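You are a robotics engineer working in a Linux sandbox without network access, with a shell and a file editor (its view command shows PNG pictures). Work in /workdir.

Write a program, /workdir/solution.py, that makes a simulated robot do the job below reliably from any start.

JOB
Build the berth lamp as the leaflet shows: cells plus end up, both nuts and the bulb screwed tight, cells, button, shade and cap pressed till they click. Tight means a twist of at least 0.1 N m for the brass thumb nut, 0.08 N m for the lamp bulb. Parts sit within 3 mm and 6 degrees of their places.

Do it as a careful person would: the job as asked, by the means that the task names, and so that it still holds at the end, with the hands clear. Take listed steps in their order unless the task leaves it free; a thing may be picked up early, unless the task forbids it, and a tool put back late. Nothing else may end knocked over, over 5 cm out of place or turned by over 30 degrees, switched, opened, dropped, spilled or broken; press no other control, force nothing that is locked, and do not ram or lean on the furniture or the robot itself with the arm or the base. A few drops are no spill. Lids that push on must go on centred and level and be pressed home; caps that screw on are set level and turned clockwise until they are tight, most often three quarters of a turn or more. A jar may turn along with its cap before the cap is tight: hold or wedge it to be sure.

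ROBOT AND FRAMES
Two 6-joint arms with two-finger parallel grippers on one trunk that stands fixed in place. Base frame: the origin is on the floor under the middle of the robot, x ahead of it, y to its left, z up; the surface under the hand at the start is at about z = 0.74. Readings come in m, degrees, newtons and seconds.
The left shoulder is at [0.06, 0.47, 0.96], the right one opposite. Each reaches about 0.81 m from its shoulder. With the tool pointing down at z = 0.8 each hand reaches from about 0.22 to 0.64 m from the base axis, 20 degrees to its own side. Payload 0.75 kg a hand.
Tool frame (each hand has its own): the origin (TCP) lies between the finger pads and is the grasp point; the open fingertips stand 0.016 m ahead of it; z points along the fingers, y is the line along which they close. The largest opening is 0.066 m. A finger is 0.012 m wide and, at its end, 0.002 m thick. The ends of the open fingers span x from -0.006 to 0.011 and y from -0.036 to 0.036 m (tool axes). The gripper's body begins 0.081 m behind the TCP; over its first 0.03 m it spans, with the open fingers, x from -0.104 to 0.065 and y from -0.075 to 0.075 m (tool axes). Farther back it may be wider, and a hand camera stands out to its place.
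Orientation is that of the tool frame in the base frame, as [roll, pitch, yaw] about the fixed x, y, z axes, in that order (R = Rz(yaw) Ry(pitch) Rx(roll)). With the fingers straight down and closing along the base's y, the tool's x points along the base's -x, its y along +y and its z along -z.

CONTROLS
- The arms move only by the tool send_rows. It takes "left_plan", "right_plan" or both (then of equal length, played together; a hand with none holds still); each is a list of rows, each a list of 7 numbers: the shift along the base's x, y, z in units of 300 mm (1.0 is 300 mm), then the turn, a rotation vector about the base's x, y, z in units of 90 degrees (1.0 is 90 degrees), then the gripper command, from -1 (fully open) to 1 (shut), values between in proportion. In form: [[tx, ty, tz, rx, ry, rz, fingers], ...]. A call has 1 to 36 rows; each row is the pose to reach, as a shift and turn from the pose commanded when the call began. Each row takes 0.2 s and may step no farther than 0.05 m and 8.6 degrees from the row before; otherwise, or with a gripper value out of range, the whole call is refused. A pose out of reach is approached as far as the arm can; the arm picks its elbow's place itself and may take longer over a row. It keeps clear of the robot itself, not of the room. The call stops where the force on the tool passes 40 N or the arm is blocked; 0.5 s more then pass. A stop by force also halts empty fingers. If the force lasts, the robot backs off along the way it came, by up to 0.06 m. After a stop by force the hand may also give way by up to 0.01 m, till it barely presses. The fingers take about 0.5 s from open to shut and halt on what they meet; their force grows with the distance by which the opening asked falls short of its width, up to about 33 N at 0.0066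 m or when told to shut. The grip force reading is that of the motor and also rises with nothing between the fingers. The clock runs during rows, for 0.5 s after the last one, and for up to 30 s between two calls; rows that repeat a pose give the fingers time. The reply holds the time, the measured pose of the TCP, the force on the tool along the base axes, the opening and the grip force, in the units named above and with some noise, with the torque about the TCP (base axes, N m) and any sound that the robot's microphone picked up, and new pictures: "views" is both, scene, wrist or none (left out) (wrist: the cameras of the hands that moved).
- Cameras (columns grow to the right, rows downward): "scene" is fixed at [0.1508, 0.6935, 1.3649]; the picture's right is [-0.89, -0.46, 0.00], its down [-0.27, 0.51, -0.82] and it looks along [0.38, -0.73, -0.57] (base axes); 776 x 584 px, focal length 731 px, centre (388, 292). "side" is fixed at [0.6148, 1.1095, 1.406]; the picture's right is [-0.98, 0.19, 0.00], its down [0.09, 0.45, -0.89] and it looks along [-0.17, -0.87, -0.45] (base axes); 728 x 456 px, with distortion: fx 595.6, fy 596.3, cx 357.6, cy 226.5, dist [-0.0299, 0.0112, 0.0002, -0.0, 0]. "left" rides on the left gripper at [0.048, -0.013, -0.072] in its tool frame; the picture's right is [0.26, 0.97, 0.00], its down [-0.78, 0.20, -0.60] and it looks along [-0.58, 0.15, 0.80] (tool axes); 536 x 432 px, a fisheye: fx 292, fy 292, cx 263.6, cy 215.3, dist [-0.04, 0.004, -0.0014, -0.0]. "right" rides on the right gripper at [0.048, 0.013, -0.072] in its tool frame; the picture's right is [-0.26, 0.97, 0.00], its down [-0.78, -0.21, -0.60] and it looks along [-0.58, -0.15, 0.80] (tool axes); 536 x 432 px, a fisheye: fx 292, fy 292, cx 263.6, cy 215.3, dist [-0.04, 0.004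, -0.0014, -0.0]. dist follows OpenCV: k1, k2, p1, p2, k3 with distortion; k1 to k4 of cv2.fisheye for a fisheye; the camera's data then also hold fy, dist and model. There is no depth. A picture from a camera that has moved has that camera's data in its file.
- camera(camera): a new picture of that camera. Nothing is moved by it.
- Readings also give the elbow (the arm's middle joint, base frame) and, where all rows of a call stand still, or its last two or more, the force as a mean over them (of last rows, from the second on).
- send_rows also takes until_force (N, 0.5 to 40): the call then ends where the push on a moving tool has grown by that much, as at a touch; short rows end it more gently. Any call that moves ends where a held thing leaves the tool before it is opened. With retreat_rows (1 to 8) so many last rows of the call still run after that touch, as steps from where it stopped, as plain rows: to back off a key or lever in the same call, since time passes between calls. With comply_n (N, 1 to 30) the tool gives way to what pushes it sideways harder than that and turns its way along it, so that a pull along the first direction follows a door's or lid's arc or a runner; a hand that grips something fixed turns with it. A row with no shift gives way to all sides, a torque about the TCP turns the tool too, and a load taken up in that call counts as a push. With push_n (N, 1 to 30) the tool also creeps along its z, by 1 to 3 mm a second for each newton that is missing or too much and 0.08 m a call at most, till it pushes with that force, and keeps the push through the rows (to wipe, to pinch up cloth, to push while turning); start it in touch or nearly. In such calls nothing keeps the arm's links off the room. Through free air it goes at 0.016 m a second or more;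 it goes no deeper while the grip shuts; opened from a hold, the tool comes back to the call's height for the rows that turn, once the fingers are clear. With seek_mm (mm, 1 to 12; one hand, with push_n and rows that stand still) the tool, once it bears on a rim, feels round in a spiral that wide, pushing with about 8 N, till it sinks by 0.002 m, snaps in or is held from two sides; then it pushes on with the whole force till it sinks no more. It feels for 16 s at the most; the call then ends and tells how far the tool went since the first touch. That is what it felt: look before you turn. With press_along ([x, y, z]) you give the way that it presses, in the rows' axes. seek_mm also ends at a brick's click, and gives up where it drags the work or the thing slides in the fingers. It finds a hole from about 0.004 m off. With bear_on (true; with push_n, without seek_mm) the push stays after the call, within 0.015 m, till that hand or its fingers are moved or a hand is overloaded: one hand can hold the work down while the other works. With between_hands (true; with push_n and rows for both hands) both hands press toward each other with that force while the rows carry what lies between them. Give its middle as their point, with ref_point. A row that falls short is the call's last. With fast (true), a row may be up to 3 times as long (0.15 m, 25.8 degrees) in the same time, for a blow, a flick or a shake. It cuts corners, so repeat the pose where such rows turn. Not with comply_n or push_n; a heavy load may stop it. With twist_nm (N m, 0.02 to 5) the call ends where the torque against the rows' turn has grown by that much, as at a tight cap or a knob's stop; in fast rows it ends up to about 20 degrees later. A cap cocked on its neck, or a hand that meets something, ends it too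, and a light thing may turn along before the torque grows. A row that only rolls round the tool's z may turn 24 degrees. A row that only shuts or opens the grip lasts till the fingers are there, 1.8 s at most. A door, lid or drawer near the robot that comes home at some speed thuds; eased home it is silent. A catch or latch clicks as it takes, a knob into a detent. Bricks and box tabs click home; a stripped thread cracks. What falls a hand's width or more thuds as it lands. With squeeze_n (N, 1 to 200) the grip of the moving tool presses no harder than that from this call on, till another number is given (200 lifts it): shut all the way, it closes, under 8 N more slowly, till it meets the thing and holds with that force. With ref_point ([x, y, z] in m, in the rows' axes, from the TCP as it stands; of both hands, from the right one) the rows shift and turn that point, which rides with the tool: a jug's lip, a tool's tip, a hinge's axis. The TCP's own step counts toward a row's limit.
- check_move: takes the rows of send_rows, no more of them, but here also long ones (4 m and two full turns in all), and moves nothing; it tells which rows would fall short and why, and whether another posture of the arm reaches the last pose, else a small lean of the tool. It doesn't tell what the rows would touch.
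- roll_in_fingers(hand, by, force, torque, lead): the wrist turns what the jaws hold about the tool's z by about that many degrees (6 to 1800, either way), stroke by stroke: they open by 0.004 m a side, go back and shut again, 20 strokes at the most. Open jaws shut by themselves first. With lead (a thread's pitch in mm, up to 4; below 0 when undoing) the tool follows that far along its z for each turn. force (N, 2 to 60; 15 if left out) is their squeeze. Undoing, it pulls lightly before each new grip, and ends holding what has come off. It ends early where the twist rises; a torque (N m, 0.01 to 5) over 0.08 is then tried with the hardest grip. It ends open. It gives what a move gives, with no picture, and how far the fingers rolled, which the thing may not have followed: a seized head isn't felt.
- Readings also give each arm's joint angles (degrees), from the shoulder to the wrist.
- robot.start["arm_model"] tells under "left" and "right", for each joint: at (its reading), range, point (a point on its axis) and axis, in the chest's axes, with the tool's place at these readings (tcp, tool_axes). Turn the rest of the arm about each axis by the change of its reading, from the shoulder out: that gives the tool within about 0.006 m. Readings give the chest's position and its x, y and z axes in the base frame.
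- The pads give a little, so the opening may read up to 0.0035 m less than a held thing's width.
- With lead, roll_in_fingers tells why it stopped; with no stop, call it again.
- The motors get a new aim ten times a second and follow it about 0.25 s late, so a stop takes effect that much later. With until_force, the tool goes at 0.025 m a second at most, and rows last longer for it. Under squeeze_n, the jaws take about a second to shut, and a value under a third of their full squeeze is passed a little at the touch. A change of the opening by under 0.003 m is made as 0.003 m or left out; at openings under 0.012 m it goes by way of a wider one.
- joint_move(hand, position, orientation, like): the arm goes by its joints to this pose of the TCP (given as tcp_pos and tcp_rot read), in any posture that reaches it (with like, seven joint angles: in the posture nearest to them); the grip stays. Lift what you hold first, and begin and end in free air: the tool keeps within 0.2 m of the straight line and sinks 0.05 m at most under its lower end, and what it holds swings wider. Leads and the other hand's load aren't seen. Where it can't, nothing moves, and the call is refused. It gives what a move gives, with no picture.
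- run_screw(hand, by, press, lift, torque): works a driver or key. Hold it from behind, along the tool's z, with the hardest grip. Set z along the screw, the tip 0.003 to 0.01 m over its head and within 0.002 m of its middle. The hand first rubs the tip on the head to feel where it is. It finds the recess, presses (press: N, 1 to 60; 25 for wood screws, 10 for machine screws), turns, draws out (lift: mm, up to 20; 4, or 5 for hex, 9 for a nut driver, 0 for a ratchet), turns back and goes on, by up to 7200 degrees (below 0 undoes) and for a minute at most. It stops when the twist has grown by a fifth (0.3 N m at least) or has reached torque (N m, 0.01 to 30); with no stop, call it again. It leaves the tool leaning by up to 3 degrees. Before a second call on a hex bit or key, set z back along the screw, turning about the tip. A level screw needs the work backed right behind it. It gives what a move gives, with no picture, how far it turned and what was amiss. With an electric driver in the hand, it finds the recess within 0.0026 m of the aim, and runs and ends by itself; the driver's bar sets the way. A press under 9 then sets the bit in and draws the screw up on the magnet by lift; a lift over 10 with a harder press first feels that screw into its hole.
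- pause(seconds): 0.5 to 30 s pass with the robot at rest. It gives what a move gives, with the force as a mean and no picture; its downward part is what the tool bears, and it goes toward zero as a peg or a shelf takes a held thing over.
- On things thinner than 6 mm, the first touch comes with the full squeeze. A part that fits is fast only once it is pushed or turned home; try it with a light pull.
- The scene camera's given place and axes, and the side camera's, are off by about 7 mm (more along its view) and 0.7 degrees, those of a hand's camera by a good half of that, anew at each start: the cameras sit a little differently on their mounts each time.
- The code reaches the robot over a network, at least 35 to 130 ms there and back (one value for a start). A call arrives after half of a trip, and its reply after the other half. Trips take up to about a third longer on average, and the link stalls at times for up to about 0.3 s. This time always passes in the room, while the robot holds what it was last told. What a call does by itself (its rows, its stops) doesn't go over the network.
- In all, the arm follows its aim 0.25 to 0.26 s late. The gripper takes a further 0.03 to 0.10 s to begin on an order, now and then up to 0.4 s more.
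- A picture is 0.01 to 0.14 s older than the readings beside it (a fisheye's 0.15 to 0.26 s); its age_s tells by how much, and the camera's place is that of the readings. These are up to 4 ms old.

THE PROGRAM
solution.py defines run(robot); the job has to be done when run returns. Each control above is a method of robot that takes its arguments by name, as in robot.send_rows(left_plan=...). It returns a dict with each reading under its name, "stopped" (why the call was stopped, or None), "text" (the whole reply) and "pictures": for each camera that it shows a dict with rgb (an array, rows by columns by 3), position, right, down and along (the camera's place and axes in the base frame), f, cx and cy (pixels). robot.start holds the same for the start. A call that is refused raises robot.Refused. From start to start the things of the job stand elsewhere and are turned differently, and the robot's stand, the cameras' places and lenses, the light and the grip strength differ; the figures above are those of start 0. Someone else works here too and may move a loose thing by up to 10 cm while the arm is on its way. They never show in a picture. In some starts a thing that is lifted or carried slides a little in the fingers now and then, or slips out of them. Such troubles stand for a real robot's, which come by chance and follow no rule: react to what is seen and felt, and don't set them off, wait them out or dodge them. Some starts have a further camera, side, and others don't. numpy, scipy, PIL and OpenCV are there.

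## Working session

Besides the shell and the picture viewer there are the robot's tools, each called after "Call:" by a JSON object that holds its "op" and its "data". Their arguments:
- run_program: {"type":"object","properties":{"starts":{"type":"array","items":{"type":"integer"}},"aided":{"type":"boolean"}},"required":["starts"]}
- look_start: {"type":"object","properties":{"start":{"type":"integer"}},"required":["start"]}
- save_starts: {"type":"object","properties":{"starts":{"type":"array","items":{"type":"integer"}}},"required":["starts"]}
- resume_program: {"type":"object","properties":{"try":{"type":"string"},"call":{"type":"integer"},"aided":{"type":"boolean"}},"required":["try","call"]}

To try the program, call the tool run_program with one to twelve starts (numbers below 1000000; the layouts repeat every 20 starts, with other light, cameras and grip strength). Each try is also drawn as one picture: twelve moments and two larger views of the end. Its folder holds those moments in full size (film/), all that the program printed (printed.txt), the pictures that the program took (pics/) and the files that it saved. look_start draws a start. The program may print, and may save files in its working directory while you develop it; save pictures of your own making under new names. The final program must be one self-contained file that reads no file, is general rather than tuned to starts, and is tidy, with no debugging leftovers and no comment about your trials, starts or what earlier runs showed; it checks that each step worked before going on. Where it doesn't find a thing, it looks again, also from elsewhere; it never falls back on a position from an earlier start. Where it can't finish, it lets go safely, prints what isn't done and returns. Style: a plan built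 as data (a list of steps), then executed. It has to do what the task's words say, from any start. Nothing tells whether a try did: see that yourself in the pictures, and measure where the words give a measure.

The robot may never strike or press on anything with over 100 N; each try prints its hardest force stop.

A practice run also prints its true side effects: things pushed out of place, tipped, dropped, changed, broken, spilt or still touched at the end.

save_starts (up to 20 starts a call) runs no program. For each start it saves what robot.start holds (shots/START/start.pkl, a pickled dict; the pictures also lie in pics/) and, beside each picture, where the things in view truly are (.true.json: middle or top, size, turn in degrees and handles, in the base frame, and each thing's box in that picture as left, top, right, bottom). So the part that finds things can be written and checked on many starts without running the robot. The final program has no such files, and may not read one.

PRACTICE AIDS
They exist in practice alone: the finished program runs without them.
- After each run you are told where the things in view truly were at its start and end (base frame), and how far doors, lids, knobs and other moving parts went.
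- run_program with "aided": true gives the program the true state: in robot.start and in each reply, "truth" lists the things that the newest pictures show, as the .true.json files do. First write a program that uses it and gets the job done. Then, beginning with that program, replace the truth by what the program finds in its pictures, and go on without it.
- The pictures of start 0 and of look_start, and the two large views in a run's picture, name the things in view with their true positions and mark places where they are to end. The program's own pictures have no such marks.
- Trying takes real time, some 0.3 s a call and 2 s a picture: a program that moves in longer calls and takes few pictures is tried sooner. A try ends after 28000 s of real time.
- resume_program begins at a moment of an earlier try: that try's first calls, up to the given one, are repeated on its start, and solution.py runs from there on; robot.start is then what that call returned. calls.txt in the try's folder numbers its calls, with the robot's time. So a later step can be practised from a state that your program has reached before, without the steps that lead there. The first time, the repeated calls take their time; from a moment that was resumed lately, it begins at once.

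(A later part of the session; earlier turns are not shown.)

```bash
cd /workdir && cat src/e_bench.py
```

```text
# ---------------------------------------------------------------- what is where

LENIENCE = 0.45
SIGHT = 0.43


def sliding(shift, angle):
    """The covariance of a thing that can only slide and turn on a level top."""
    return spread([shift, shift, 0.05], [0.03, 0.03, angle])


class Part(Body):
    def __init__(self, kind, at):
        super().__init__(kind.solids, at)
        self.kind, self.seen_from, self.merit = kind, np.inf, 0.0

    def move_to(self, T):
        """Takes a new pose; of those that look the same, the nearest."""
        spins = 360 if self.kind.is_round else 2 if self.kind is PLATE else 1
        self.pose = max(T @ pose(rotation=about(2, np.arange(spins) * 2 * np.pi / spins)),
                        key=lambda twin: np.sum(twin[:3, :3] * self.pose[:3, :3]))

    def fall(self):
        """It has left the fingers: unless it has a place on the lamp, it lies somewhere below."""
        if not self.carrier:
            self.pose = shifted(self.pose, (BOARD_Z - apply(self.pose, self.kind.skin)[:, 2].min()) * EZ)
        self.seen_from = np.inf

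    @property
    def middle(self):
        return apply(self.pose, self.kind.middle)

    @property
    def heart(self):
        return apply(self.pose, self.kind.heart)

    def reversed(self):
        """A twin that is turned end for end, with its bulk in the same place."""
        twin = Part(self.kind, self.pose @ pose(2 * self.kind.heart, about(0, np.pi)))
        twin.seen_from, twin.merit = self.seen_from, self.merit
        return twin

    @property
    def tilt(self):
        return angle_between(self.pose[:3, 2], EZ)


class Evidence:
    """How much better each pixel of a view suits each material than what the known bodies would show there."""

    PITCH = 4

    def __init__(self, view, bodies):
        self.view, self.bodies = view, bodies
        columns, rows = -(-view.size // self.PITCH)
        pixels = np.mgrid[:rows, :columns][::-1].reshape(2, -1).T * self.PITCH + (self.PITCH - 1) / 2
        expected = np.where(view.shows(pixels), view.cast(bodies, pixels)[1], ANY)
        self.usual = np.zeros(view.codes.shape, np.float32)
        for colour in np.unique(expected):
            near = cv2.dilate(self.spread_out(expected == colour), np.ones((5, 5)))
            np.maximum(self.usual, near * ODDS[colour][view.codes], out=self.usual)
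        self.unknown = self.spread_out(expected == ANY)

    def spread_out(self, flags):
        """A picture of full size from a flag for each sampled pixel."""
        width, height = self.view.size
        flags = np.uint8(flags).reshape(-(-height // self.PITCH), -1)
        return flags.repeat(self.PITCH, 0).repeat(self.PITCH, 1)[:height, :width]

    def weigh(self, pixels, colours):
        x, y = (np.clip(np.rint(pixels[..., k]), 0, self.view.size[k] - 1).astype(int) for k in (0, 1))
        odds = (ODDS[colours, self.view.codes[y, x]] + 0.25) / (self.usual[y, x] + 0.12)
        return np.where(self.unknown[y, x], 0, np.log(odds))

    def blobs(self, kind):
        """The middles of unexplained patches that have the kind's colour and about its size, the likeliest first."""
        odd = np.uint8(ODDS[kind.colour][self.view.codes] > np.maximum(self.usual + 0.2, 0.4))
        odd = cv2.morphologyEx(cv2.morphologyEx(odd, cv2.MORPH_CLOSE, np.ones((3, 3))), cv2.MORPH_OPEN, np.ones((2, 2)))
        _, _, stats, middles = cv2.connectedComponentsWithStats(odd)
        places = self.view.on_level(middles[1:], TABLE_Z + kind.middle[2] / 2 + 6 * MM)
        radius = self.view.focal[0] * kind.reach / np.linalg.norm(places - self.view.eye, axis=1)
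        size = stats[1:, cv2.CC_STAT_AREA] / radius ** 2
        order = np.argsort(np.abs(np.log(size / 1.5)))
        return [middles[1 + k] for k in order if 0.12 < size[k] < 9 and stats[1 + k, cv2.CC_STAT_AREA] > 12]

    def patch(self, part):
        """Evenly spread pixels that the part would cover, its materials there, their pitch and the share in view."""
        radius = 1.2 * self.view.focal[0] * part.kind.reach / norm(part.middle - self.view.eye)
        pixels = self.view.project(part.middle) + np.mgrid[-16:17, -16:17].reshape(2, -1).T * radius / 16
        depth, colours = cast([part], self.view.eye, self.view.rays(pixels))[:2]
        covered = np.isfinite(depth)
        seen = covered & self.view.shows(pixels)
        seen[seen] = depth[seen] < self.view.cast(self.bodies, pixels[seen])[0] + 2 * MM
        return pixels[seen], colours[seen], radius / 16, seen.sum() / max(covered.sum(), 1)

    def support(self, part):
        """The evidence for the part: its sum, its mean (0 if its own colour is lacking), and the share in view."""
        pixels, colours, pitch, share = self.patch(part)
        total, own = self.weigh(pixels, colours).sum(), pixels[colours == part.kind.colour]
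        lacking = self.view.suits(own, part.kind.colour).sum() < 0.3 * len(own)
        return total * pitch ** 2, 0 if lacking else total / max(len(pixels), 1), share

    def slide(self, part):
        """Shifts the part along the table to where the evidence for it is greatest, and gives that evidence."""
        pixels, colours, pitch, _ = self.patch(part)
        shifts = np.mgrid[-7:8, -7:8].reshape(2, -1).T * pitch
        totals = self.weigh(pixels + shifts[:, None], colours).sum(1) - 0.01 * np.linalg.norm(shifts, axis=1)
        place = self.view.on_level(self.view.project(part.middle) + shifts[totals.argmax()], part.middle[2])
        part.pose = shifted(part.pose, place - part.middle)
        return totals.max() * pitch ** 2


class Bench:
    """The arms, and all that is known of the things on the table."""

    def __init__(self, robot):
        self.robot = robot
        self.arms = left, right = [Arm(robot, side) for side in ('left', 'right')]
        left.partner, right.partner = right, left
        self.table, self.platform = Body(TABLE, pose([0.55, 0, BOARD_Z])), Body(PLATFORM, pose())
        self.board, self.clutter, self.parts, self.foot_doubt = None, [], [], sliding(3, 3)

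    def all_of(self, kind):
        return [part for part in self.parts if part.kind is kind]

    @property
    def foot(self):
        return next(iter(self.all_of(FOOT)), None)

    def lamp(self):
        return [part for part in self.parts if part.moves_with(self.foot)]

    def ground(self):
        return [self.table, self.platform] + ([self.board] if self.board else [])

    def hand(self, arm):
        return Body(PALM + fingers(arm.gap), arm.tool)

    def others(self, arm, *apart):
        """What an arm's camera may see, apart from these bodies and what the arm holds."""
        bodies = [*self.ground(), *self.parts, self.hand(arm.partner)]
        return [body for body in bodies if body not in apart and body is not arm.held]

    def floor(self, points):
        """The height of the table or the board under points."""
        on_board = (np.abs(apply(inverse(self.board.pose), points)[..., :2]) < BOARD_SIZE / 2).all(-1)
        return np.where(on_board, BOARD_Z, TABLE_Z)

    def near_edge(self, part):
        return np.ptp(self.floor(apply(part.pose, part.kind.skin * 1.2))) > 0

    def settled(self, part):
        """The part sunk as low as tipping it a little lets it, as when it leans on the board's edge."""
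        angles = np.arange(-24, 25, 3) * DEG
        tips = (about(0, angles)[:, None] @ about(1, angles)).reshape(-1, 3, 3) @ part.pose[:3, :3]
        points = (part.kind.skin - part.kind.middle) @ np.swapaxes(tips, 1, 2)
        heights = (self.floor(part.middle + points) - points[..., 2]).max(1)
        middle = np.r_[part.middle[:2], heights.min()]
        return Part(part.kind, pose(middle, tips[heights.argmin()]) @ pose(-part.kind.middle))

    def picture(self, arm):
        view = View(self.robot.camera(camera=arm.side)['pictures'][arm.side], arm.grey)
        from_camera = inverse(arm.calibration.mount())
        view.pose = arm.calibration.expect(arm.q)
        view.arm, view.riders = arm, [Body(fingers(arm.gap), from_camera)]
        if arm.held:
            view.riders.append(Body(arm.held.solids, from_camera @ arm.in_hand))
        view.rebalance(self.others(arm))
        arm.grey = view.grey
        return view

    def find_mount(self, arm):
        """Finds where the hand's camera truly sits, by the fingers at two openings in its pictures."""
        mount, covariance = arm.calibration.mount(), spread(4, 0.35)
        for gap in (0.02, FULL_GAP):
            arm.open(gap)
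            view = self.picture(arm)
            view.pose, view.riders = mount, []
            fit = Fit([view], [Body(fingers(arm.gap), pose())], {view: covariance}).roughly(2000).finely()
            mount, covariance = view.pose, fit.covariance(view) + spread(0.3, 0.02)
        arm.calibration = Calibration(arm.chain, mount, covariance)

    def fit_scene(self, view, board_doubt, foot_doubt, view_doubt):
        """Fits the board, the lamp and the view, and gives the shares that it shows of their edges and of all."""
        free = {view: view_doubt, self.board: board_doubt, **({self.foot: foot_doubt} if self.foot else {})}
        bodies = [self.board, *self.lamp()]
        fit = Fit([view], bodies, free, self.others(view.arm, *bodies))
        for shift, draws in ((15 * MM, 3000), (3 * MM, 700)):
            if max(np.trace(doubt[:3, :3]) for doubt in free.values()) > shift ** 2:
                fit.roughly(draws)
        fit.finely(lenience=LENIENCE)
        return fit, [(fit.hits[some].sum() + 10) / (fit.edges[some].sum() + 10) for some in np.s_[:1, 1:, :]]

    def register(self, view):
        """Corrects the view's pose, its arm and the lamp by the picture.

        Where that fits badly, it searches wider: the lamp or the board may be pushed, or the arm wrongly learnt.
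        """
        arm, usual = view.arm, view.arm.calibration.doubt()
        doubts = [sliding(0.01, 0.001), self.foot_doubt + sliding(0.2, 0.2), usual]
        fit, shares = self.fit_scene(view, *doubts)
        for k, doubt, enough, gain in ((1, sliding(3, 4), 0.62, 10), (1, sliding(10, 12), 0.45, 10),
                                       (0, sliding(4, 1.5), 0.4, 60), (2, arm.calibration.doubt(True), 0.55, 120)):
            if shares[k] < enough:
                poses, widened = [mover.pose for mover in fit.movers], [*doubts[:k], doubt, *doubts[k + 1:]]
                fit.undo()
                wider, better = self.fit_scene(view, *widened)
                if better[k] > shares[k] + 0.1 and wider.hits.sum() > fit.hits.sum() + gain:
                    fit, shares, doubts = wider, better, widened
                else:
                    fit.move_to(poses)
        view.shows_lamp = shares[1] > 0.45
        if fit.hits.sum() < 25 or fit.share < 0.2:
            fit.undo()
            return fit
        arm.calibration.learn(view.pose, fit.covariance(view), anew=doubts[2] is not usual)
        if self.foot:
            self.foot_doubt = fit.covariance(self.foot)
        if arm.held:
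            arm.held.pose = arm.tool @ arm.in_hand
        return fit

    def touched(self, shift=0.7):
        """The lamp may have slid by about this much (mm)."""
        self.foot_doubt = self.foot_doubt + sliding(shift, shift)

    def look(self, arm):
        view = self.picture(arm)
        self.register(view)
        return view

    def appraise(self, part, evidence, *apart, lenience=0.0):
        """Fits a resting part to a view, and gives how well it explains that: 0 if it is not to be believed.

        A part that leans is less sure of its height and its tilt.
        """
        view, kind = evidence.view, part.kind
        rise, lean = (3, 6) if abs(np.sin(2 * part.tilt)) > 0.07 else (0.05, 0.03) if kind is FOOT else (0.5, 1)
        shift = max(2, kind.reach / MM / 10)
        fit = Fit([view], [part], {part: spread([shift, shift, rise], [lean, lean, 6])},
                  self.others(view.arm, part, *apart), spacing=3.0)
        edges = (fit.roughly(300) if shift > 4 else fit).finely((5, 3, 2, 2), lenience).share
        total, mean, share = evidence.support(part)
        part.seen_from, part.merit = norm(part.middle - view.eye), mean * edges
        return total * edges * (edges > kind.least_edges and mean > kind.least_colour and share > 0.5)

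    def confirm(self, part, view):
        """Fits a resting part anew, if the view shows it about where it was."""
        evidence = Evidence(view, self.others(view.arm, part))
        for lenience in (0, LENIENCE):
            twin = Part(part.kind, part.pose)
            if self.appraise(twin, evidence, part, lenience=lenience):
                part.move_to(twin.pose)
                return True
        return False

    def fit_load(self, view, in_hand, shift, swing, tip=1):
        """Fits the held part, which may have slid (mm), swung and tipped (degrees) from a pose in the fingers."""
        tool, riders, view.riders = view.arm.tool, view.riders, view.riders[:1]
        part = Part(view.arm.held.kind, tool @ in_hand)
        doubt = hinged(spread([shift, 0.4, shift], [tip, swing, 1], tool[:3, :3]), part.place - apply(tool, TIP))
        fit = Fit([view], [part], {part: doubt}, self.others(view.arm), spacing=3.0)
        (fit.roughly() if shift > 2 else fit).finely((5, 3, 2, 2), LENIENCE)
        view.riders = riders
        return fit, inverse(tool) @ part.pose

    def fit_slid_load(self, view):
        """Fits the held part from many poses, as though it had slid along the vertical and swung between the pads."""
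        in_hand, up = view.arm.in_hand, view.arm.tool[2, :3]
        starts = [pose(TIP, about(1, swing * DEG)) @ shifted(in_hand, rise * MM * up - TIP)
                  for rise in range(-12, 7, 3) for swing in range(-18, 19, 6)]
        fits = [self.fit_load(view, in_hand, 5, 20), *(self.fit_load(view, start, 1, 3, 4) for start in starts)]
        merit = lambda found: found[0].hits.sum() * found[0].share - norm(difference(found[1], in_hand)[:3]) / MM / 2
        return max(fits, key=merit)

    def guesses(self, kind, view, pixel, headings):
        """The ways in which a part of this kind may rest with its bulk behind a pixel."""
        for attitude, floor in itertools.product(kind.attitudes(headings), (TABLE_Z, BOARD_Z)):
            part = Part(kind, kind.resting(attitude, 0, 0, floor))
            part.pose = shifted(part.pose, view.on_level(pixel, part.heart[2]) - part.heart)
            in_rack = (np.abs(apply(inverse(self.board.pose), part.middle)[:2] / MM - RACK_HOLES[1]) < (13, 50)).all()
            if floor in self.floor(part.middle + kind.reach / 3 * np.array([EX, EY, -EX, -EY])) and not in_rack:
                yield part

    def racked(self, view, pixel):
        """The ways in which a cell may stand in the rack behind a pixel."""
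        for hole, k in itertools.product(RACK_HOLES, range(9)):
            at = pose(np.array([*hole, 10]) * MM, turn(heading(k * np.pi / 4) * (k > 0) * 14 * DEG))
            cell = Part(CELL, self.board.pose @ at @ pose(-7 * MM * EZ))
            if norm(view.on_level(pixel, cell.middle[2]) - cell.middle) < 0.025:
                yield cell

    def candidates(self, kind, evidence, pixel):
        """The parts of this kind around a pixel that the colours speak for."""
        view, start = evidence.view, pixel
        for headings in (6, 18):
            parts = sorted(self.guesses(kind, view, start, headings), key=lambda part: -evidence.slide(part))
            start = view.project(parts[0].heart) if parts else start
        parts = [part for rank, part in enumerate(parts) if rank < 6 or kind.tumbles and np.sin(part.tilt) < 0.1]
        for part in [part for part in parts[:3] if self.near_edge(part)]:
            for _ in range(2):
                part = self.settled(part)
                evidence.slide(part)
            parts.append(part)
        racked = self.racked(view, pixel) if kind is CELL else []
        return parts + sorted(racked, key=lambda part: -evidence.support(part)[0])[:3]

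    def identify(self, kind, evidence, pixel, *known):
        """The part of this kind that best explains the surroundings of a pixel, if any does."""
        parts = self.candidates(kind, evidence, pixel) + [Part(kind, part.pose) for part in known]
        scores = {part: self.appraise(part, evidence, *known) for part in parts}
        best = max(scores, key=scores.get, default=None)
        if not best or not scores[best]:
            return None
        if kind is BUTTON:
            return best.reversed() if self.is_reversed(best, evidence.view, *known) else best
        if kind.tumbles and np.sin(best.tilt) > 0.7:
            twin = best.reversed()
            return twin if self.appraise(twin, evidence, *known) > scores[best] else best
        if kind is PLATE and best.pose[0, 0] < 0:
            best.pose = best.pose @ pose(rotation=about(2, np.pi))
        return best

    def is_reversed(self, button, view, known=None):
        """Whether a fitted button points the wrong way, by the dark hole in its underside or else by what was known."""
        facing = unit(view.eye - button.middle) @ button.pose[:3, 2]
        ring = about(2, np.arange(16) * np.pi / 8) @ EX * MM
        points = np.multiply.outer([1, 2, 5, 6.5], ring) + (facing > 0) * BUTTON.height * EZ
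        x, y = np.moveaxis(view.project(apply(button.pose, points)).astype(np.float32), -1, 0)
        middle, around = cv2.remap(view.image, x, y, cv2.INTER_LINEAR).mean(2).reshape(2, -1)
        lightness = middle.mean() / np.percentile(around, 20)
        if known and (abs(facing) < 0.35 or 0.6 < lightness < 0.85):
            return button.pose[:3, 2] @ known.pose[:3, 2] < 0
        return (facing > 0) == (lightness < 0.7)

    def loose(self):
        return [part for part in self.parts if not part.carrier and all(part is not arm.held for arm in self.arms)]

    def missing(self):
        return [kind for k, kind in enumerate(STOCK) if STOCK[:k].count(kind) >= len(self.all_of(kind))]

    def check_known(self, view):
        """Identifies anew the loose parts that a view shows changed, or from nearer by; forgets those that are gone."""
        for part in self.loose():
            distance = norm(part.middle - view.eye)
            if part.kind is FOOT or distance > SIGHT or not view.shows(view.project(part.middle)):
                continue
            evidence = Evidence(view, self.others(view.arm, part))
            _, mean, share = evidence.support(part)
            if share > 0.7 and (mean < part.kind.least_colour + 0.3 or distance < 0.7 * part.seen_from):
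                found = self.identify(part.kind, evidence, view.project(part.heart), part)
                if found:
                    part.move_to(found.pose)
                    part.seen_from = distance
                elif mean < 0.6 * part.kind.least_colour and share > 0.85:
                    self.parts.remove(part)

    def find_missing(self, view):
        evidence = None
        for kind in self.missing():
            evidence = evidence or Evidence(view, self.others(view.arm))
            holes = view.project(apply(self.board.pose, np.c_[RACK_HOLES, [28] * 3] * MM))
            pixels = evidence.blobs(kind)[:5] + list(holes[view.shows(holes) & (kind is CELL)])
            found = [self.identify(kind, evidence, pixel) for pixel in pixels]
            found = [part for part in found if part and part.middle[0] > 0.2 and part.seen_from < SIGHT]
            if found:
                self.parts.append(max(found, key=lambda part: part.merit))
                evidence = None

    def find_board(self, view):
        """Finds the board as the oblong that holds the most grey and has the most of the table's green around it."""
        pitch = 5 * MM
        places = np.moveaxis(np.mgrid[0.2:1:pitch, -0.7:0.7:pitch, BOARD_Z:1], 0, -1)[:, :, 0]
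        pixels = view.project(places)
        view.rebalance([self.table])
        greyness = view.shows(pixels) * (view.suits(pixels, GREY) - view.suits(pixels, MAT))
        inside, around = (cv2.boxFilter(greyness, -1, np.int32(size[::-1] / pitch), normalize=False)
                          for size in (BOARD_SIZE, BOARD_SIZE + 0.04))
        board = Part(BOARD, pose(places.reshape(-1, 3)[(2 * inside - around).argmax()]))
        self.table.pose = board.pose
        view.rebalance([self.table, board])
        fit = Fit([view], [board], {view: spread(7, 0.7), board: sliding(12, 2)}, [self.table]).roughly(2000).finely()
        self.table.pose = board.pose
        if fit.share > 0.2:
            self.board = board
            self.clutter = [Body(CLOTHS, board.pose), *(Body(LEAFLET_STAND, T) for T in self.leaflet_poses(view))]

    def leaflet_poses(self, view):
        """Where the leaflet stands behind the board; if the view does not tell, wherever it may stand."""
        leaflet = Body(LEAFLET, self.board.pose @ pose([0.165, 0, TABLE_Z - BOARD_Z]))
        fit = Fit([view], [leaflet], {leaflet: spread([12, 55, 0.5], [0.1, 0.1, 3])}, self.ground())
        if fit.roughly(2000).roughly().finely().share > 0.25:
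            return [leaflet.pose]
        return [shifted(fit.first[0], y * EY) for y in (-0.1, 0.1)]
```

```bash
cd /workdir && cat src/h_main.py src/f_plan.py
```

```text
# ---------------------------------------------------------------- building the lamp

class Step:
    """A part's place on its base (mm), and how it is made fast there.

    The heights are those of its lower end where it meets the mouth, where it is surely inside and where it is home.
    It is pressed till it clicks, or screwed to a twist (N m) on a thread of some pitch, or just laid on.
    The hand may slant to its axis by some degrees. One that covers the lamp hides it from the hand that holds it.
    """

    def __init__(self, name, kind, base, at, heights, click=False, twist=0, pitch=0,
                 squeeze=200, slant=0, covers=False):
        self.name, self.kind, self.base, self.at = name, kind, base, np.array([*at, 0]) * MM
        self.mouth, self.inside, self.home = np.array(heights) * MM
        self.click, self.twist, self.pitch, self.squeeze = click, twist, pitch * MM, squeeze
        self.slant, self.covers = slant, covers


PLAN = [Step('far cell', CELL, FOOT, WELLS[0], (26.2, 23.2, 8), click=True),
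        Step('middle cell', CELL, FOOT, WELLS[1], (26.2, 23.2, 8), click=True),
        Step('near cell', CELL, FOOT, WELLS[2], (26.2, 23.2, 8), click=True),
        Step('contact plate', PLATE, FOOT, (0, 0), (72.8, 61.5, 58.8), slant=25),
        Step('left nut', NUT, FOOT, POSTS[0], (72.8, 69.8, 61.6), twist=0.1, pitch=0.8),
        Step('right nut', NUT, FOOT, POSTS[1], (72.8, 69.8, 61.6), twist=0.1, pitch=0.8),
        Step('bulb', BULB, PLATE, (0, 0), (16.9, 13.9, 4.8), twist=0.08, pitch=2.5, squeeze=18),
        Step('button', BUTTON, FOOT, PIN, (28, 25, 17.5), click=True),
        Step('shade', SHADE, FOOT, (0, 0), (23.2, 20.8, 18), click=True, slant=20, covers=True),
        Step('cap', CAP, SHADE, (0, 0), (126, 123, 116), click=True, slant=20)]

ABOVE_BULB = 0.128
STROKE = 160 * DEG
TRIES = 10


class Builder(Handler):
    """Puts the parts on the lamp."""

    def __init__(self, robot):
        super().__init__(robot)
        self.placed = {}

    def site(self, step):
        """The frame along whose z the step's part goes in."""
        return self.all_of(step.base)[0].pose @ pose(step.at)

    def height(self, step, part):
        return apply(inverse(self.site(step)), part.place)[2]

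    def seat(self, step, height):
        return self.site(step) @ pose(height * EZ)

    def seats(self, step):
        return spun(self.seat(step, step.home), 24 if step.kind.is_round else 1)

    def take(self, step):
        """Takes a part with a grip that suits its step, after standing it up or bringing it nearer if need be."""
        for _ in range(5):
            part = self.find(step.kind)
            if part.tilt < 0.5:
                grips = grips_of(step.kind, step.slant)
                cost, grip, take, arm = self.best_move(part, grips, lambda _: (self.seats(step), 0.0))
                if cost < 10:
                    self.pick(arm, part, grip, take)
                    return arm
            self.stage(part)
        raise Failed(f'the {step.kind.name} could not be taken upright')

    def watch(self, arm):
        """Looks where the part in hand is, also with the other hand's camera if that stands by."""
        self.check_load(arm)
        other = arm.partner
        if not other.parked:
            view, twin = self.look(other), Part(arm.held.kind, arm.held.pose)
            fit = Fit([view], [twin], {twin: spread(3, 1.5)}, self.others(other, arm.held), 3.0)
            if fit.roughly().finely(lenience=LENIENCE).share > 0.5:
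                arm.held.pose, arm.in_hand = twin.pose, inverse(arm.tool) @ twin.pose

    def insert(self, arm, step):
        """Brings the part in hand over its place and lets it sink in, all round, under a light push.

        A cover that catches on one side tips toward the other, so the next try aims a little that way.
        """
        part = arm.held
        seat = inverse(self.site(step)) @ self.plan_put(arm, self.seats(step), wound=bool(step.twist))
        tool_at = lambda z: self.site(step) @ shifted(seat, (z - step.home) * EZ) @ inverse(arm.in_hand)
        self.travel(arm, tool_at(ABOVE_BULB if step.covers else step.mouth + 0.015))
        if step.covers:
            self.stand_by(arm.partner, apply(self.site(step), 0.03 * EZ), tool_at(step.home))
        self.watch(arm)
        arm.go(tool_at(step.mouth + 4 * MM), 0.004)
        for _ in range(8):
            for _ in range(2):
                self.watch(arm)
                arm.take_aim(tool_at(step.mouth), arm.in_hand[:3, 3], 0.5, 1.0, 4 * MM, 6)
            self.sink(arm, step, tool_at)
            self.watch(arm)
            if self.height(step, part) + step.kind.rim * np.sin(part.tilt) < step.inside:
                return
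            if step.covers:
                seat[:2, 3] = 0.5 * seat[:2, 3] + 0.9 * MM * unit(part.pose[:3, 2] @ self.site(step)[:3, :2])
            arm.go(tool_at(step.mouth + 4 * MM), 0.003, free=False)
        raise Failed(f'the {step.name} did not go in')

    def sink(self, arm, step, tool_at):
        """Sets the part in hand on the mouth, feels for the way in, and lowers it till it stops."""
        point = arm.in_hand[:3, 3]
        mouth, height = apply(tool_at(step.mouth), point), lambda: self.height(step, arm.held)
        self.touched()
        for depth in np.array([1, 3, 5]) * MM:
            if height() > step.mouth + 1.5 * MM:
                arm.follow([arm.lowered(point, mouth[2] - depth)], free=False)
        for _ in itertools.islice(arm.comb(point, mouth), 4 if step.covers else None):
            if height() < max(step.mouth - 2.5 * MM, step.inside):
                break
        for _ in range(10):
            before = height()
            arm.go(tool_at(before - 5 * MM), 0.002, free=False)
            if height() > before - 1.2 * MM:
                break

    def let_go(self, arm, step):
        """Opens the fingers around a part that is in its place."""
        arm.held.pose = self.seat(step, self.height(step, arm.held))
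        arm.release()
        arm.regain_aim()
        self.touched()

    def bear_down(self, arm, point, forces):
        """Pushes harder and harder till it clicks."""
        for force in forces:
            if not arm.clicked:
                arm.push(-force * EZ, point)
        arm.relax()
        self.touched()

    def press(self, arm, step, part):
        """Presses the part home, with the fingertips if the grip gives too little. If in vain, it counts as loose."""
        if arm.held:
            self.bear_down(arm, arm.in_hand[:3, 3], (7, 11, 15))
            self.let_go(arm, step)
            self.withdraw(arm)
        for _ in range(2):
            if not arm.clicked:
                self.press_top(arm, step, part)
        if not arm.clicked:
            self.placed.pop(step.name).ride_on(None)
            raise Failed(f'the {step.name} did not click')

    def press_top(self, arm, step, part):
        self.measure(arm, step, part, 2)
        level, opening = step.kind.top
        touch = hand_pose(apply(part.pose, level * EZ), azimuth(-arm.tool[:3, 0])) @ pose(-TIP)
        arm.go(shifted(touch, 0.012 * EZ))
        arm.open(opening)
        arm.land(shifted(touch, -MM * EZ), TIP, 0.7, 2)
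        self.bear_down(arm, TIP, (10, 15, 20, 25, 30, 35))
        arm.go(shifted(touch, 0.02 * EZ), free=False)

    def measure(self, arm, step, part, rise):
        """Looks how high a part stands in its place, which is known to about rise (mm), and whether it shows there."""
        view, twin = self.look(arm), Part(part.kind, self.seat(step, self.height(step, part)))
        fit = Fit([view], [twin], {twin: spread([0.25, 0.25, rise], 0.7)}, self.others(arm, part), 3.0)
        seen = fit.finely((6, 4, 3, 2), LENIENCE).share > 0.45
        if seen:
            part.pose = self.seat(step, self.height(step, twin))
        return seen

    def stands(self, arm, step, part):
        """Whether a part shows in its place, from where the hand is or else from a better viewpoint."""
        here, seen = arm.tool, self.measure(arm, step, part, 3)
        if not seen:
            self.travel(arm, self.viewpoint(arm, part.middle, (0, 0, 0.05 + part.kind.reach)))
            seen = self.measure(arm, step, part, 3)
            self.travel(arm, here)
        return seen

    def regrip(self, arm, step, part, angle, offset):
        """Takes a part on its thread anew, with the wrist at an angle and the part's axis by offset off the wrist's."""
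        arm.open(step.kind.width + 10 * MM)
        arm.unwind(angle)
        self.measure(arm, step, part, 1)
        point = np.array([offset, 0, TIP[2]])
        level = apply(part.pose, (step.kind.heights[0] - 2 * MM) * EZ)
        T = hand_pose(level, azimuth(-arm.tool[:3, 0])) @ pose(-point)
        error = difference(arm.tool @ pose(point), T @ pose(point))
        if norm(error[:2]) > 0.7 * MM or abs(error[2]) > 2.5 * MM or norm(error[3:5]) > 1.5 * DEG:
            arm.land(shifted(T, -MM * EZ), point, 0.6, 1.2, 4 * MM)
        arm.shut_on(step.kind.width, step.name, step.squeeze)

    def run_down(self, arm, step, part, idle):
        """Turns a part by one long stroke, and tells whether it met its seat. idle gathers the torques on the way."""
        start, gap, seated = arm.q @ arm.roll, arm.gap, False
        for torque in arm.twist(STROKE - start, 20 * DEG, step.pitch, 1.5):
            seated = torque > np.median(idle) + 0.09 or arm.gap < gap - 0.8 * MM
            if seated:
                break
            idle.append(torque)
        arm.relax()
        if arm.held:
            self.let_go(arm, step)
        else:
            part.pose = part.pose @ pose(step.pitch * (start - arm.q @ arm.roll) / (2 * np.pi) * EZ)
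            self.touched(1.0)
        return seated

    def tighten(self, arm, step, part):
        """Turns a seated part till the fingers slip on it, and gives the torque that is read then."""
        self.regrip(arm, step, part, 0, 2.5 * MM)
        torques = sorted(arm.twist(42 * DEG, 7 * DEG, step.pitch, 4))
        arm.relax()
        self.touched(1.5)
        return np.mean(torques[-3:])

    def screw(self, arm, step, part):
        """Runs the part down stroke by stroke, and tightens it on its seat."""
        idle = [0.1]
        for _ in range(16):
            if not arm.held:
                self.regrip(arm, step, part, -STROKE, 1.0 * MM)
            tight = self.run_down(arm, step, part, idle) and self.tighten(arm, step, part) > np.mean(idle) + step.twist
            if tight and self.height(step, part) < step.home + 3 * MM:
                self.withdraw(arm)
                return
        raise Failed(f'the {step.name} did not get tight on its seat')

    def lay(self, arm, step, part):
        if arm.held:
            self.let_go(arm, step)
            self.withdraw(arm)
        if not self.stands(arm, step, part) or self.height(step, part) > step.home + 3 * MM:
            raise Failed(f'the {step.name} does not lie in its place')

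    def mount(self, step):
        """Does what is left of a step: takes the part, puts it in and makes it fast."""
        arm, part = self.busy, self.placed.get(step.name)
        if part and not self.stands(arm, step, part):
            self.parts.remove(self.placed.pop(step.name))
        if step.name not in self.placed:
            arm = self.take(step)
            part, arm.clicked = arm.held, False
            self.insert(arm, step)
            part.ride_on(self.all_of(step.base)[0])
            self.placed[step.name] = part
            self.park(arm.partner)
        fasten = self.press if step.click else self.screw if step.twist else self.lay
        fasten(arm, step, part)
        part.pose = self.seat(step, step.home)

    def attempt(self, name, action):
        """Tries an action till it works, freeing the hands after each mishap. Tells whether it worked."""
        for _ in range(TRIES):
            try:
                self.recover()
                action()
                return True
            except (Failed, self.robot.Refused, np.linalg.LinAlgError) as mishap:
                print(f'While {name}: {mishap}.')
                self.upset = True
        return False


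def run(robot):
    builder = Builder(robot)
    tasks = [('finding the parts', builder.get_ready), ('bringing the foot within reach', builder.fetch_foot),
             *((f'fitting the {step.name}', functools.partial(builder.mount, step)) for step in PLAN)]
    while tasks and builder.attempt(*tasks[0]):
        tasks.pop(0)
    builder.attempt('taking the hands away', builder.stand_clear)
    print('Not done: ' + ', '.join(name for name, _ in tasks) + '.' if tasks else 'The lamp is built.')


# ---------------------------------------------------------------- room to move

FINGER_SKIN = {sign: np.vstack([solids[0].skin(9 * MM), solids[1].skin(30 * MM)]) for sign, solids in FINGERS.items()}
PALM_SKIN = skin(PALM, 24 * MM)
AMPLE = 0.02


def hand_pose(point, yaw=0.0, lean=0.0, toward=0.0):
    """The tool pointing down with its camera at azimuth yaw + 180, then leaning its fingers toward an azimuth."""
    return pose(point, about(2, toward) @ about(1, -lean) @ about(2, yaw - toward) @ about(1, np.pi))


def hand_skin(gap):
    """Points on the hand, and the margin that each should keep: the farther from the fingertips, the more."""
    points = np.vstack([*(FINGER_SKIN[sign] + sign * gap / 2 * EY for sign in FINGER_SKIN), PALM_SKIN])
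    return points, 0.05 * (TIP[2] - points[:, 2])


def room(poses, points, margins, obstacles):
    """For each pose, how far these points stay from the obstacles beyond their margins, up to AMPLE.

    The obstacles are bodies, each with the distance that is to be kept from it on top of that.
    """
    placed = (poses[:, None, :3, :3] @ points[..., None])[..., 0] + poses[:, None, :3, 3]
    least = np.full(placed.shape[:2], AMPLE)
    for body, berth in obstacles:
        distance = body.distance(placed.reshape(-1, 3), AMPLE + berth + margins.max()).reshape(least.shape)
        least = np.minimum(least, distance - margins - berth)
    return least.min(1)


def crowding(clearance):
    """A cost that grows as the room shrinks, and steeply once it is used up."""
    return np.exp(-np.maximum(clearance, 0) / (2 * MM)) + (np.minimum(clearance, 0) / (0.7 * MM)) ** 2


def lean_of(poses):
    return np.arccos(np.clip(-poses[..., 2, 2], -1, 1))


def awkwardness(poses):
    """A cost for leaning, the more where one finger is lower than the other."""
    return lean_of(poses) ** 2 + (poses[..., 2, 1] / 0.25) ** 2


class Choice:
    """Tool poses in an array with a cost each. The room around one is reckoned only when it would be the best."""

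    def __init__(self, arm, poses, costs, clearance):
        self.poses, self.clearance = poses, clearance
        self.costs = costs + strain(arm.posture(poses)) + strain(arm.posture(shifted(poses, 0.04 * EZ))) / 2
        self.costs[lean_of(poses) > 62 * DEG] = np.inf
        self.checked = ~np.isfinite(self.costs)

    def check(self, row):
        """Adds the crowding to the cheapest unchecked poses of a row; False if its best pose was checked already."""
        if self.checked[row, self.costs[row].argmin()]:
            return False
        columns = np.argsort(np.where(self.checked[row], np.inf, self.costs[row]))[:8]
        columns = columns[~self.checked[row, columns]]
        self.costs[row, columns] += crowding(self.clearance(row, self.poses[row, columns]))
        self.checked[row, columns] = True
        return True

    def best(self, row):
        return self.poses[row, self.costs[row].argmin()]


def cheapest(*choices):
    """The row whose best poses cost least together, and that cost."""
    while True:
        totals = sum(choice.costs.min(1) for choice in choices)
        row = totals.argmin()
        if not any(choice.check(row) for choice in choices):
            return row, totals[row]


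class Grip:
    """A way to hold a part: the tool's pose in the part's frame."""

    def __init__(self, at, width, cost):
        self.pose, self.width, self.cost = at, width, cost
        self.opening = min(width + 10 * MM, FULL_GAP)


def grips_of(kind, most_slant=175):
    """Grips across a part, at slants to its axis up to the given one; a small part may also be taken by its ends."""
    grips = []
    for (i, height), (j, depth) in itertools.product(enumerate(kind.heights), enumerate(kind.depths)):
        for slant in np.arange(-most_slant, most_slant + 1, 5) * DEG:
            middle = TIP if slant else TIP - 2 * MM * EX
            at = pose(height * EZ, about(1, np.pi + slant)) @ pose(depth * EZ - middle)
            grips.append(Grip(at, kind.width, 0.3 * i + 0.3 * j))
    if kind in (CELL, NUT, BUTTON) and most_slant >= 90:
        for sign in (1, -1):
            at = pose(kind.middle, about(0, sign * np.pi / 2)) @ pose(3.5 * MM * EZ - TIP)
            grips.append(Grip(at, kind.height, 1.0))
    return grips


def spun(T, count=24):
    """The pose turned about its own z in even steps, beginning with its x as upright as can be."""
    up = T[2, :3] if abs(T[2, 2]) < 0.9 else EX
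    return T @ pose(rotation=about(2, azimuth(up) + np.arange(count) * 2 * np.pi / count))


class Mover(Bench):
    """Plans the hands' poses and the ways between them."""

    def __init__(self, robot):
        super().__init__(robot)
        self.busy, self.vain = self.arms[0], []

    def staleness(self, poses):
        """A cost for poses like those from which looking or taking has failed, so that the next try differs."""
        cost = np.zeros(poses.shape[:-2])
        for T in self.vain:
            cosine = (np.einsum('...ij,ij->...', poses[..., :3, :3], T[:3, :3]) - 1) / 2
            cost += 3 * np.exp((cosine - 1) / 0.2 - np.sum((poses[..., :3, 3] - T[:3, 3]) ** 2, -1) / 0.06 ** 2)
        return cost

    def obstacles(self, arm, *apart):
        berths = {self.table: 0.3 * MM, self.board: 0.3 * MM, self.platform: 0.012}
        berths.update({body: 1.5 * MM for body in self.parts + self.clutter})
        return [(body, berths.get(body, 0.025)) for body in self.others(arm, *apart) + self.clutter]

    def clearance(self, arm, poses, gap, *apart, rise=0.0):
        """The room that the hand has at these poses, and on its way up from them."""
        obstacles = self.obstacles(arm, *apart)
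        steps = np.arange(0, rise + 1e-6, 0.015)
        return np.min([room(shifted(poses, step * EZ), *hand_skin(gap), obstacles) for step in steps], 0)

    def park(self, arm):
        if not arm.parked:
            self.move(arm, hand_pose([0.28, 0.42 * arm.outward, 1.0]))
            arm.parked = True

    def stand_clear(self):
        for arm in (self.busy.partner, self.busy):
            self.park(arm)

    def travel(self, arm, T):
        """Goes to a pose, with the other arm out of the way."""
        self.park(arm.partner)
        self.busy, arm.parked = arm, False
        self.move(arm, T)

    def stand_by(self, arm, point, T):
        """Brings an arm to see a point from its own side, leaving room for the other hand to come down to a pose."""
        aside = lambda poses: (poses[:, 1, 3] - point[1]) * arm.outward > 0.11
        clear = lambda poses: room(poses, *hand_skin(FULL_GAP), [(Body(PALM, T), 0.022)]) > 0
        arm.parked = False
        arm.open(FULL_GAP)
        self.move(arm, self.viewpoint(arm, point, (-0.185, 0, 0.1), allowed=lambda poses: aside(poses) & clear(poses)))

    def move(self, arm, T):
        """Goes straight up till there is room, across by the joints as high as it takes, and down to a pose."""
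        points, margins = hand_skin(arm.gap)
        if arm.held:
            points = np.vstack([points, apply(arm.in_hand, arm.held.kind.skin)])
            margins = np.r_[margins, np.zeros(len(arm.held.kind.skin))]
        obstacles = self.obstacles(arm)
        space = lambda postures: np.minimum(room(arm.calibration.tool(postures), points, margins, obstacles), 0.015)

        def way_up(start):
            postures = arm.posture(shifted(start, np.arange(12)[:, None] * 0.01 * EZ))
            return postures[:1 + np.argmax(space(postures) - np.isinf(strain(postures)))]

        arm.regain_aim()
        up, down, ways = way_up(arm.tool), way_up(T)[::-1], []
        for rise in np.array([0, 4, 8, 14, 22, 32]) * DEG:
            corners, way = [up[-1], up[-1] - rise * LIFT, down[0] - rise * LIFT, down[0]], [up[-1]]
            for a, b in zip(corners, corners[1:]):
                count = int(np.ceil(np.abs((b - a) / [3.5, 3, 4, 7, 7, 7.5]).max() / DEG))
                way += [a + (b - a) * k / count for k in range(1, count + 1)] + [b] * int(rise > 0)
            least = space(np.linspace(way[:-1], way[1:], 4, endpoint=False).reshape(-1, 6)).min() if way[1:] else AMPLE
            ways.append((least, way))
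            if least > space(np.array([up[-1], down[0]])).min() - 3 * MM:
                break
        arm.follow([*up[1:], *max(ways, key=lambda way: way[0])[1], *down[:-1], down[-1]])

    def viewpoint(self, arm, point, spot, along=None, allowed=lambda poses: True):
        """A pose that has a point at a spot of the tool's frame, seen aslant from above and, if given, along a line."""
        angles = np.arange(0, 360, 20) * DEG
        yaw, lean, toward = (a.ravel() for a in np.meshgrid(angles, np.array([0, 15, 30, 42]) * DEG, angles))
        poses = hand_pose(point, yaw, lean, toward) @ pose(-np.asarray(spot, float))
        sight = unit(point - (poses @ arm.calibration.mount())[:, :3, 3])
        costs = (8 * (sight[:, 2] + 0.85)) ** 2 + lean + np.where(allowed(poses), 0, np.inf)
        costs += 0.2 * np.abs(arm.posture(poses) - arm.q).max(1)
        costs -= 0.3 * sight @ unit((self.board.place - point) * [1, 1, 0])
        if along is not None:
            costs += 6 * (sight @ np.cross(EZ, along)) ** 2
        costs += self.staleness(poses)
        choice = Choice(arm, poses[None], costs[None], lambda _, some: self.clearance(arm, some, FULL_GAP) - 0.01)
        if cheapest(choice)[1] > 30:
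            raise Failed(f'the {arm.side} hand has no room to look from')
        return choice.best(0)

    def plan_move(self, arm, part, grips, goals, costs):
        """The best grip to take a part to one of these poses: its cost, the grip, and the tool's pose to take it."""
        holds = np.array([grip.pose for grip in grips])[:, None]
        spins = spun(part.pose, 72 if part.kind.is_round else 24)
        takes = spins @ holds
        clearance = lambda row, poses: self.clearance(arm, poses, grips[row].opening, part, rise=0.03)
        take_costs = np.array([[grip.cost] for grip in grips]) + awkwardness(takes) + self.staleness(takes)
        if part.kind.is_round:
            puts = goals @ holds
        else:
            puts = goals @ (inverse(part.pose) @ takes).reshape(-1, 1, 4, 4)
            takes, take_costs = takes.reshape(-1, 1, 4, 4), take_costs.reshape(-1, 1)
            grips = np.repeat(grips, len(spins))
        take = Choice(arm, takes, take_costs, clearance)
        put = Choice(arm, puts, costs + awkwardness(puts), clearance)
        row, cost = cheapest(take, put)
        return cost, grips[row], take.best(row)

    def plan_put(self, arm, goals, costs=0.0, wound=False):
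        """The best of these poses for the part in hand; if wound, one that leaves a long turn to the wrist."""
        puts = (goals @ inverse(arm.in_hand))[None]
        costs = costs + wound * (arm.posture(puts) @ arm.roll + np.pi)
        put = Choice(arm, puts, costs + awkwardness(puts),
                     lambda _, poses: self.clearance(arm, poses, arm.gap + 10 * MM, rise=0.03))
        if np.isinf(cheapest(put)[1]):
            raise Failed(f'the {arm.held.kind.name} cannot be brought to its place with this grip')
        return put.best(0) @ arm.in_hand
```

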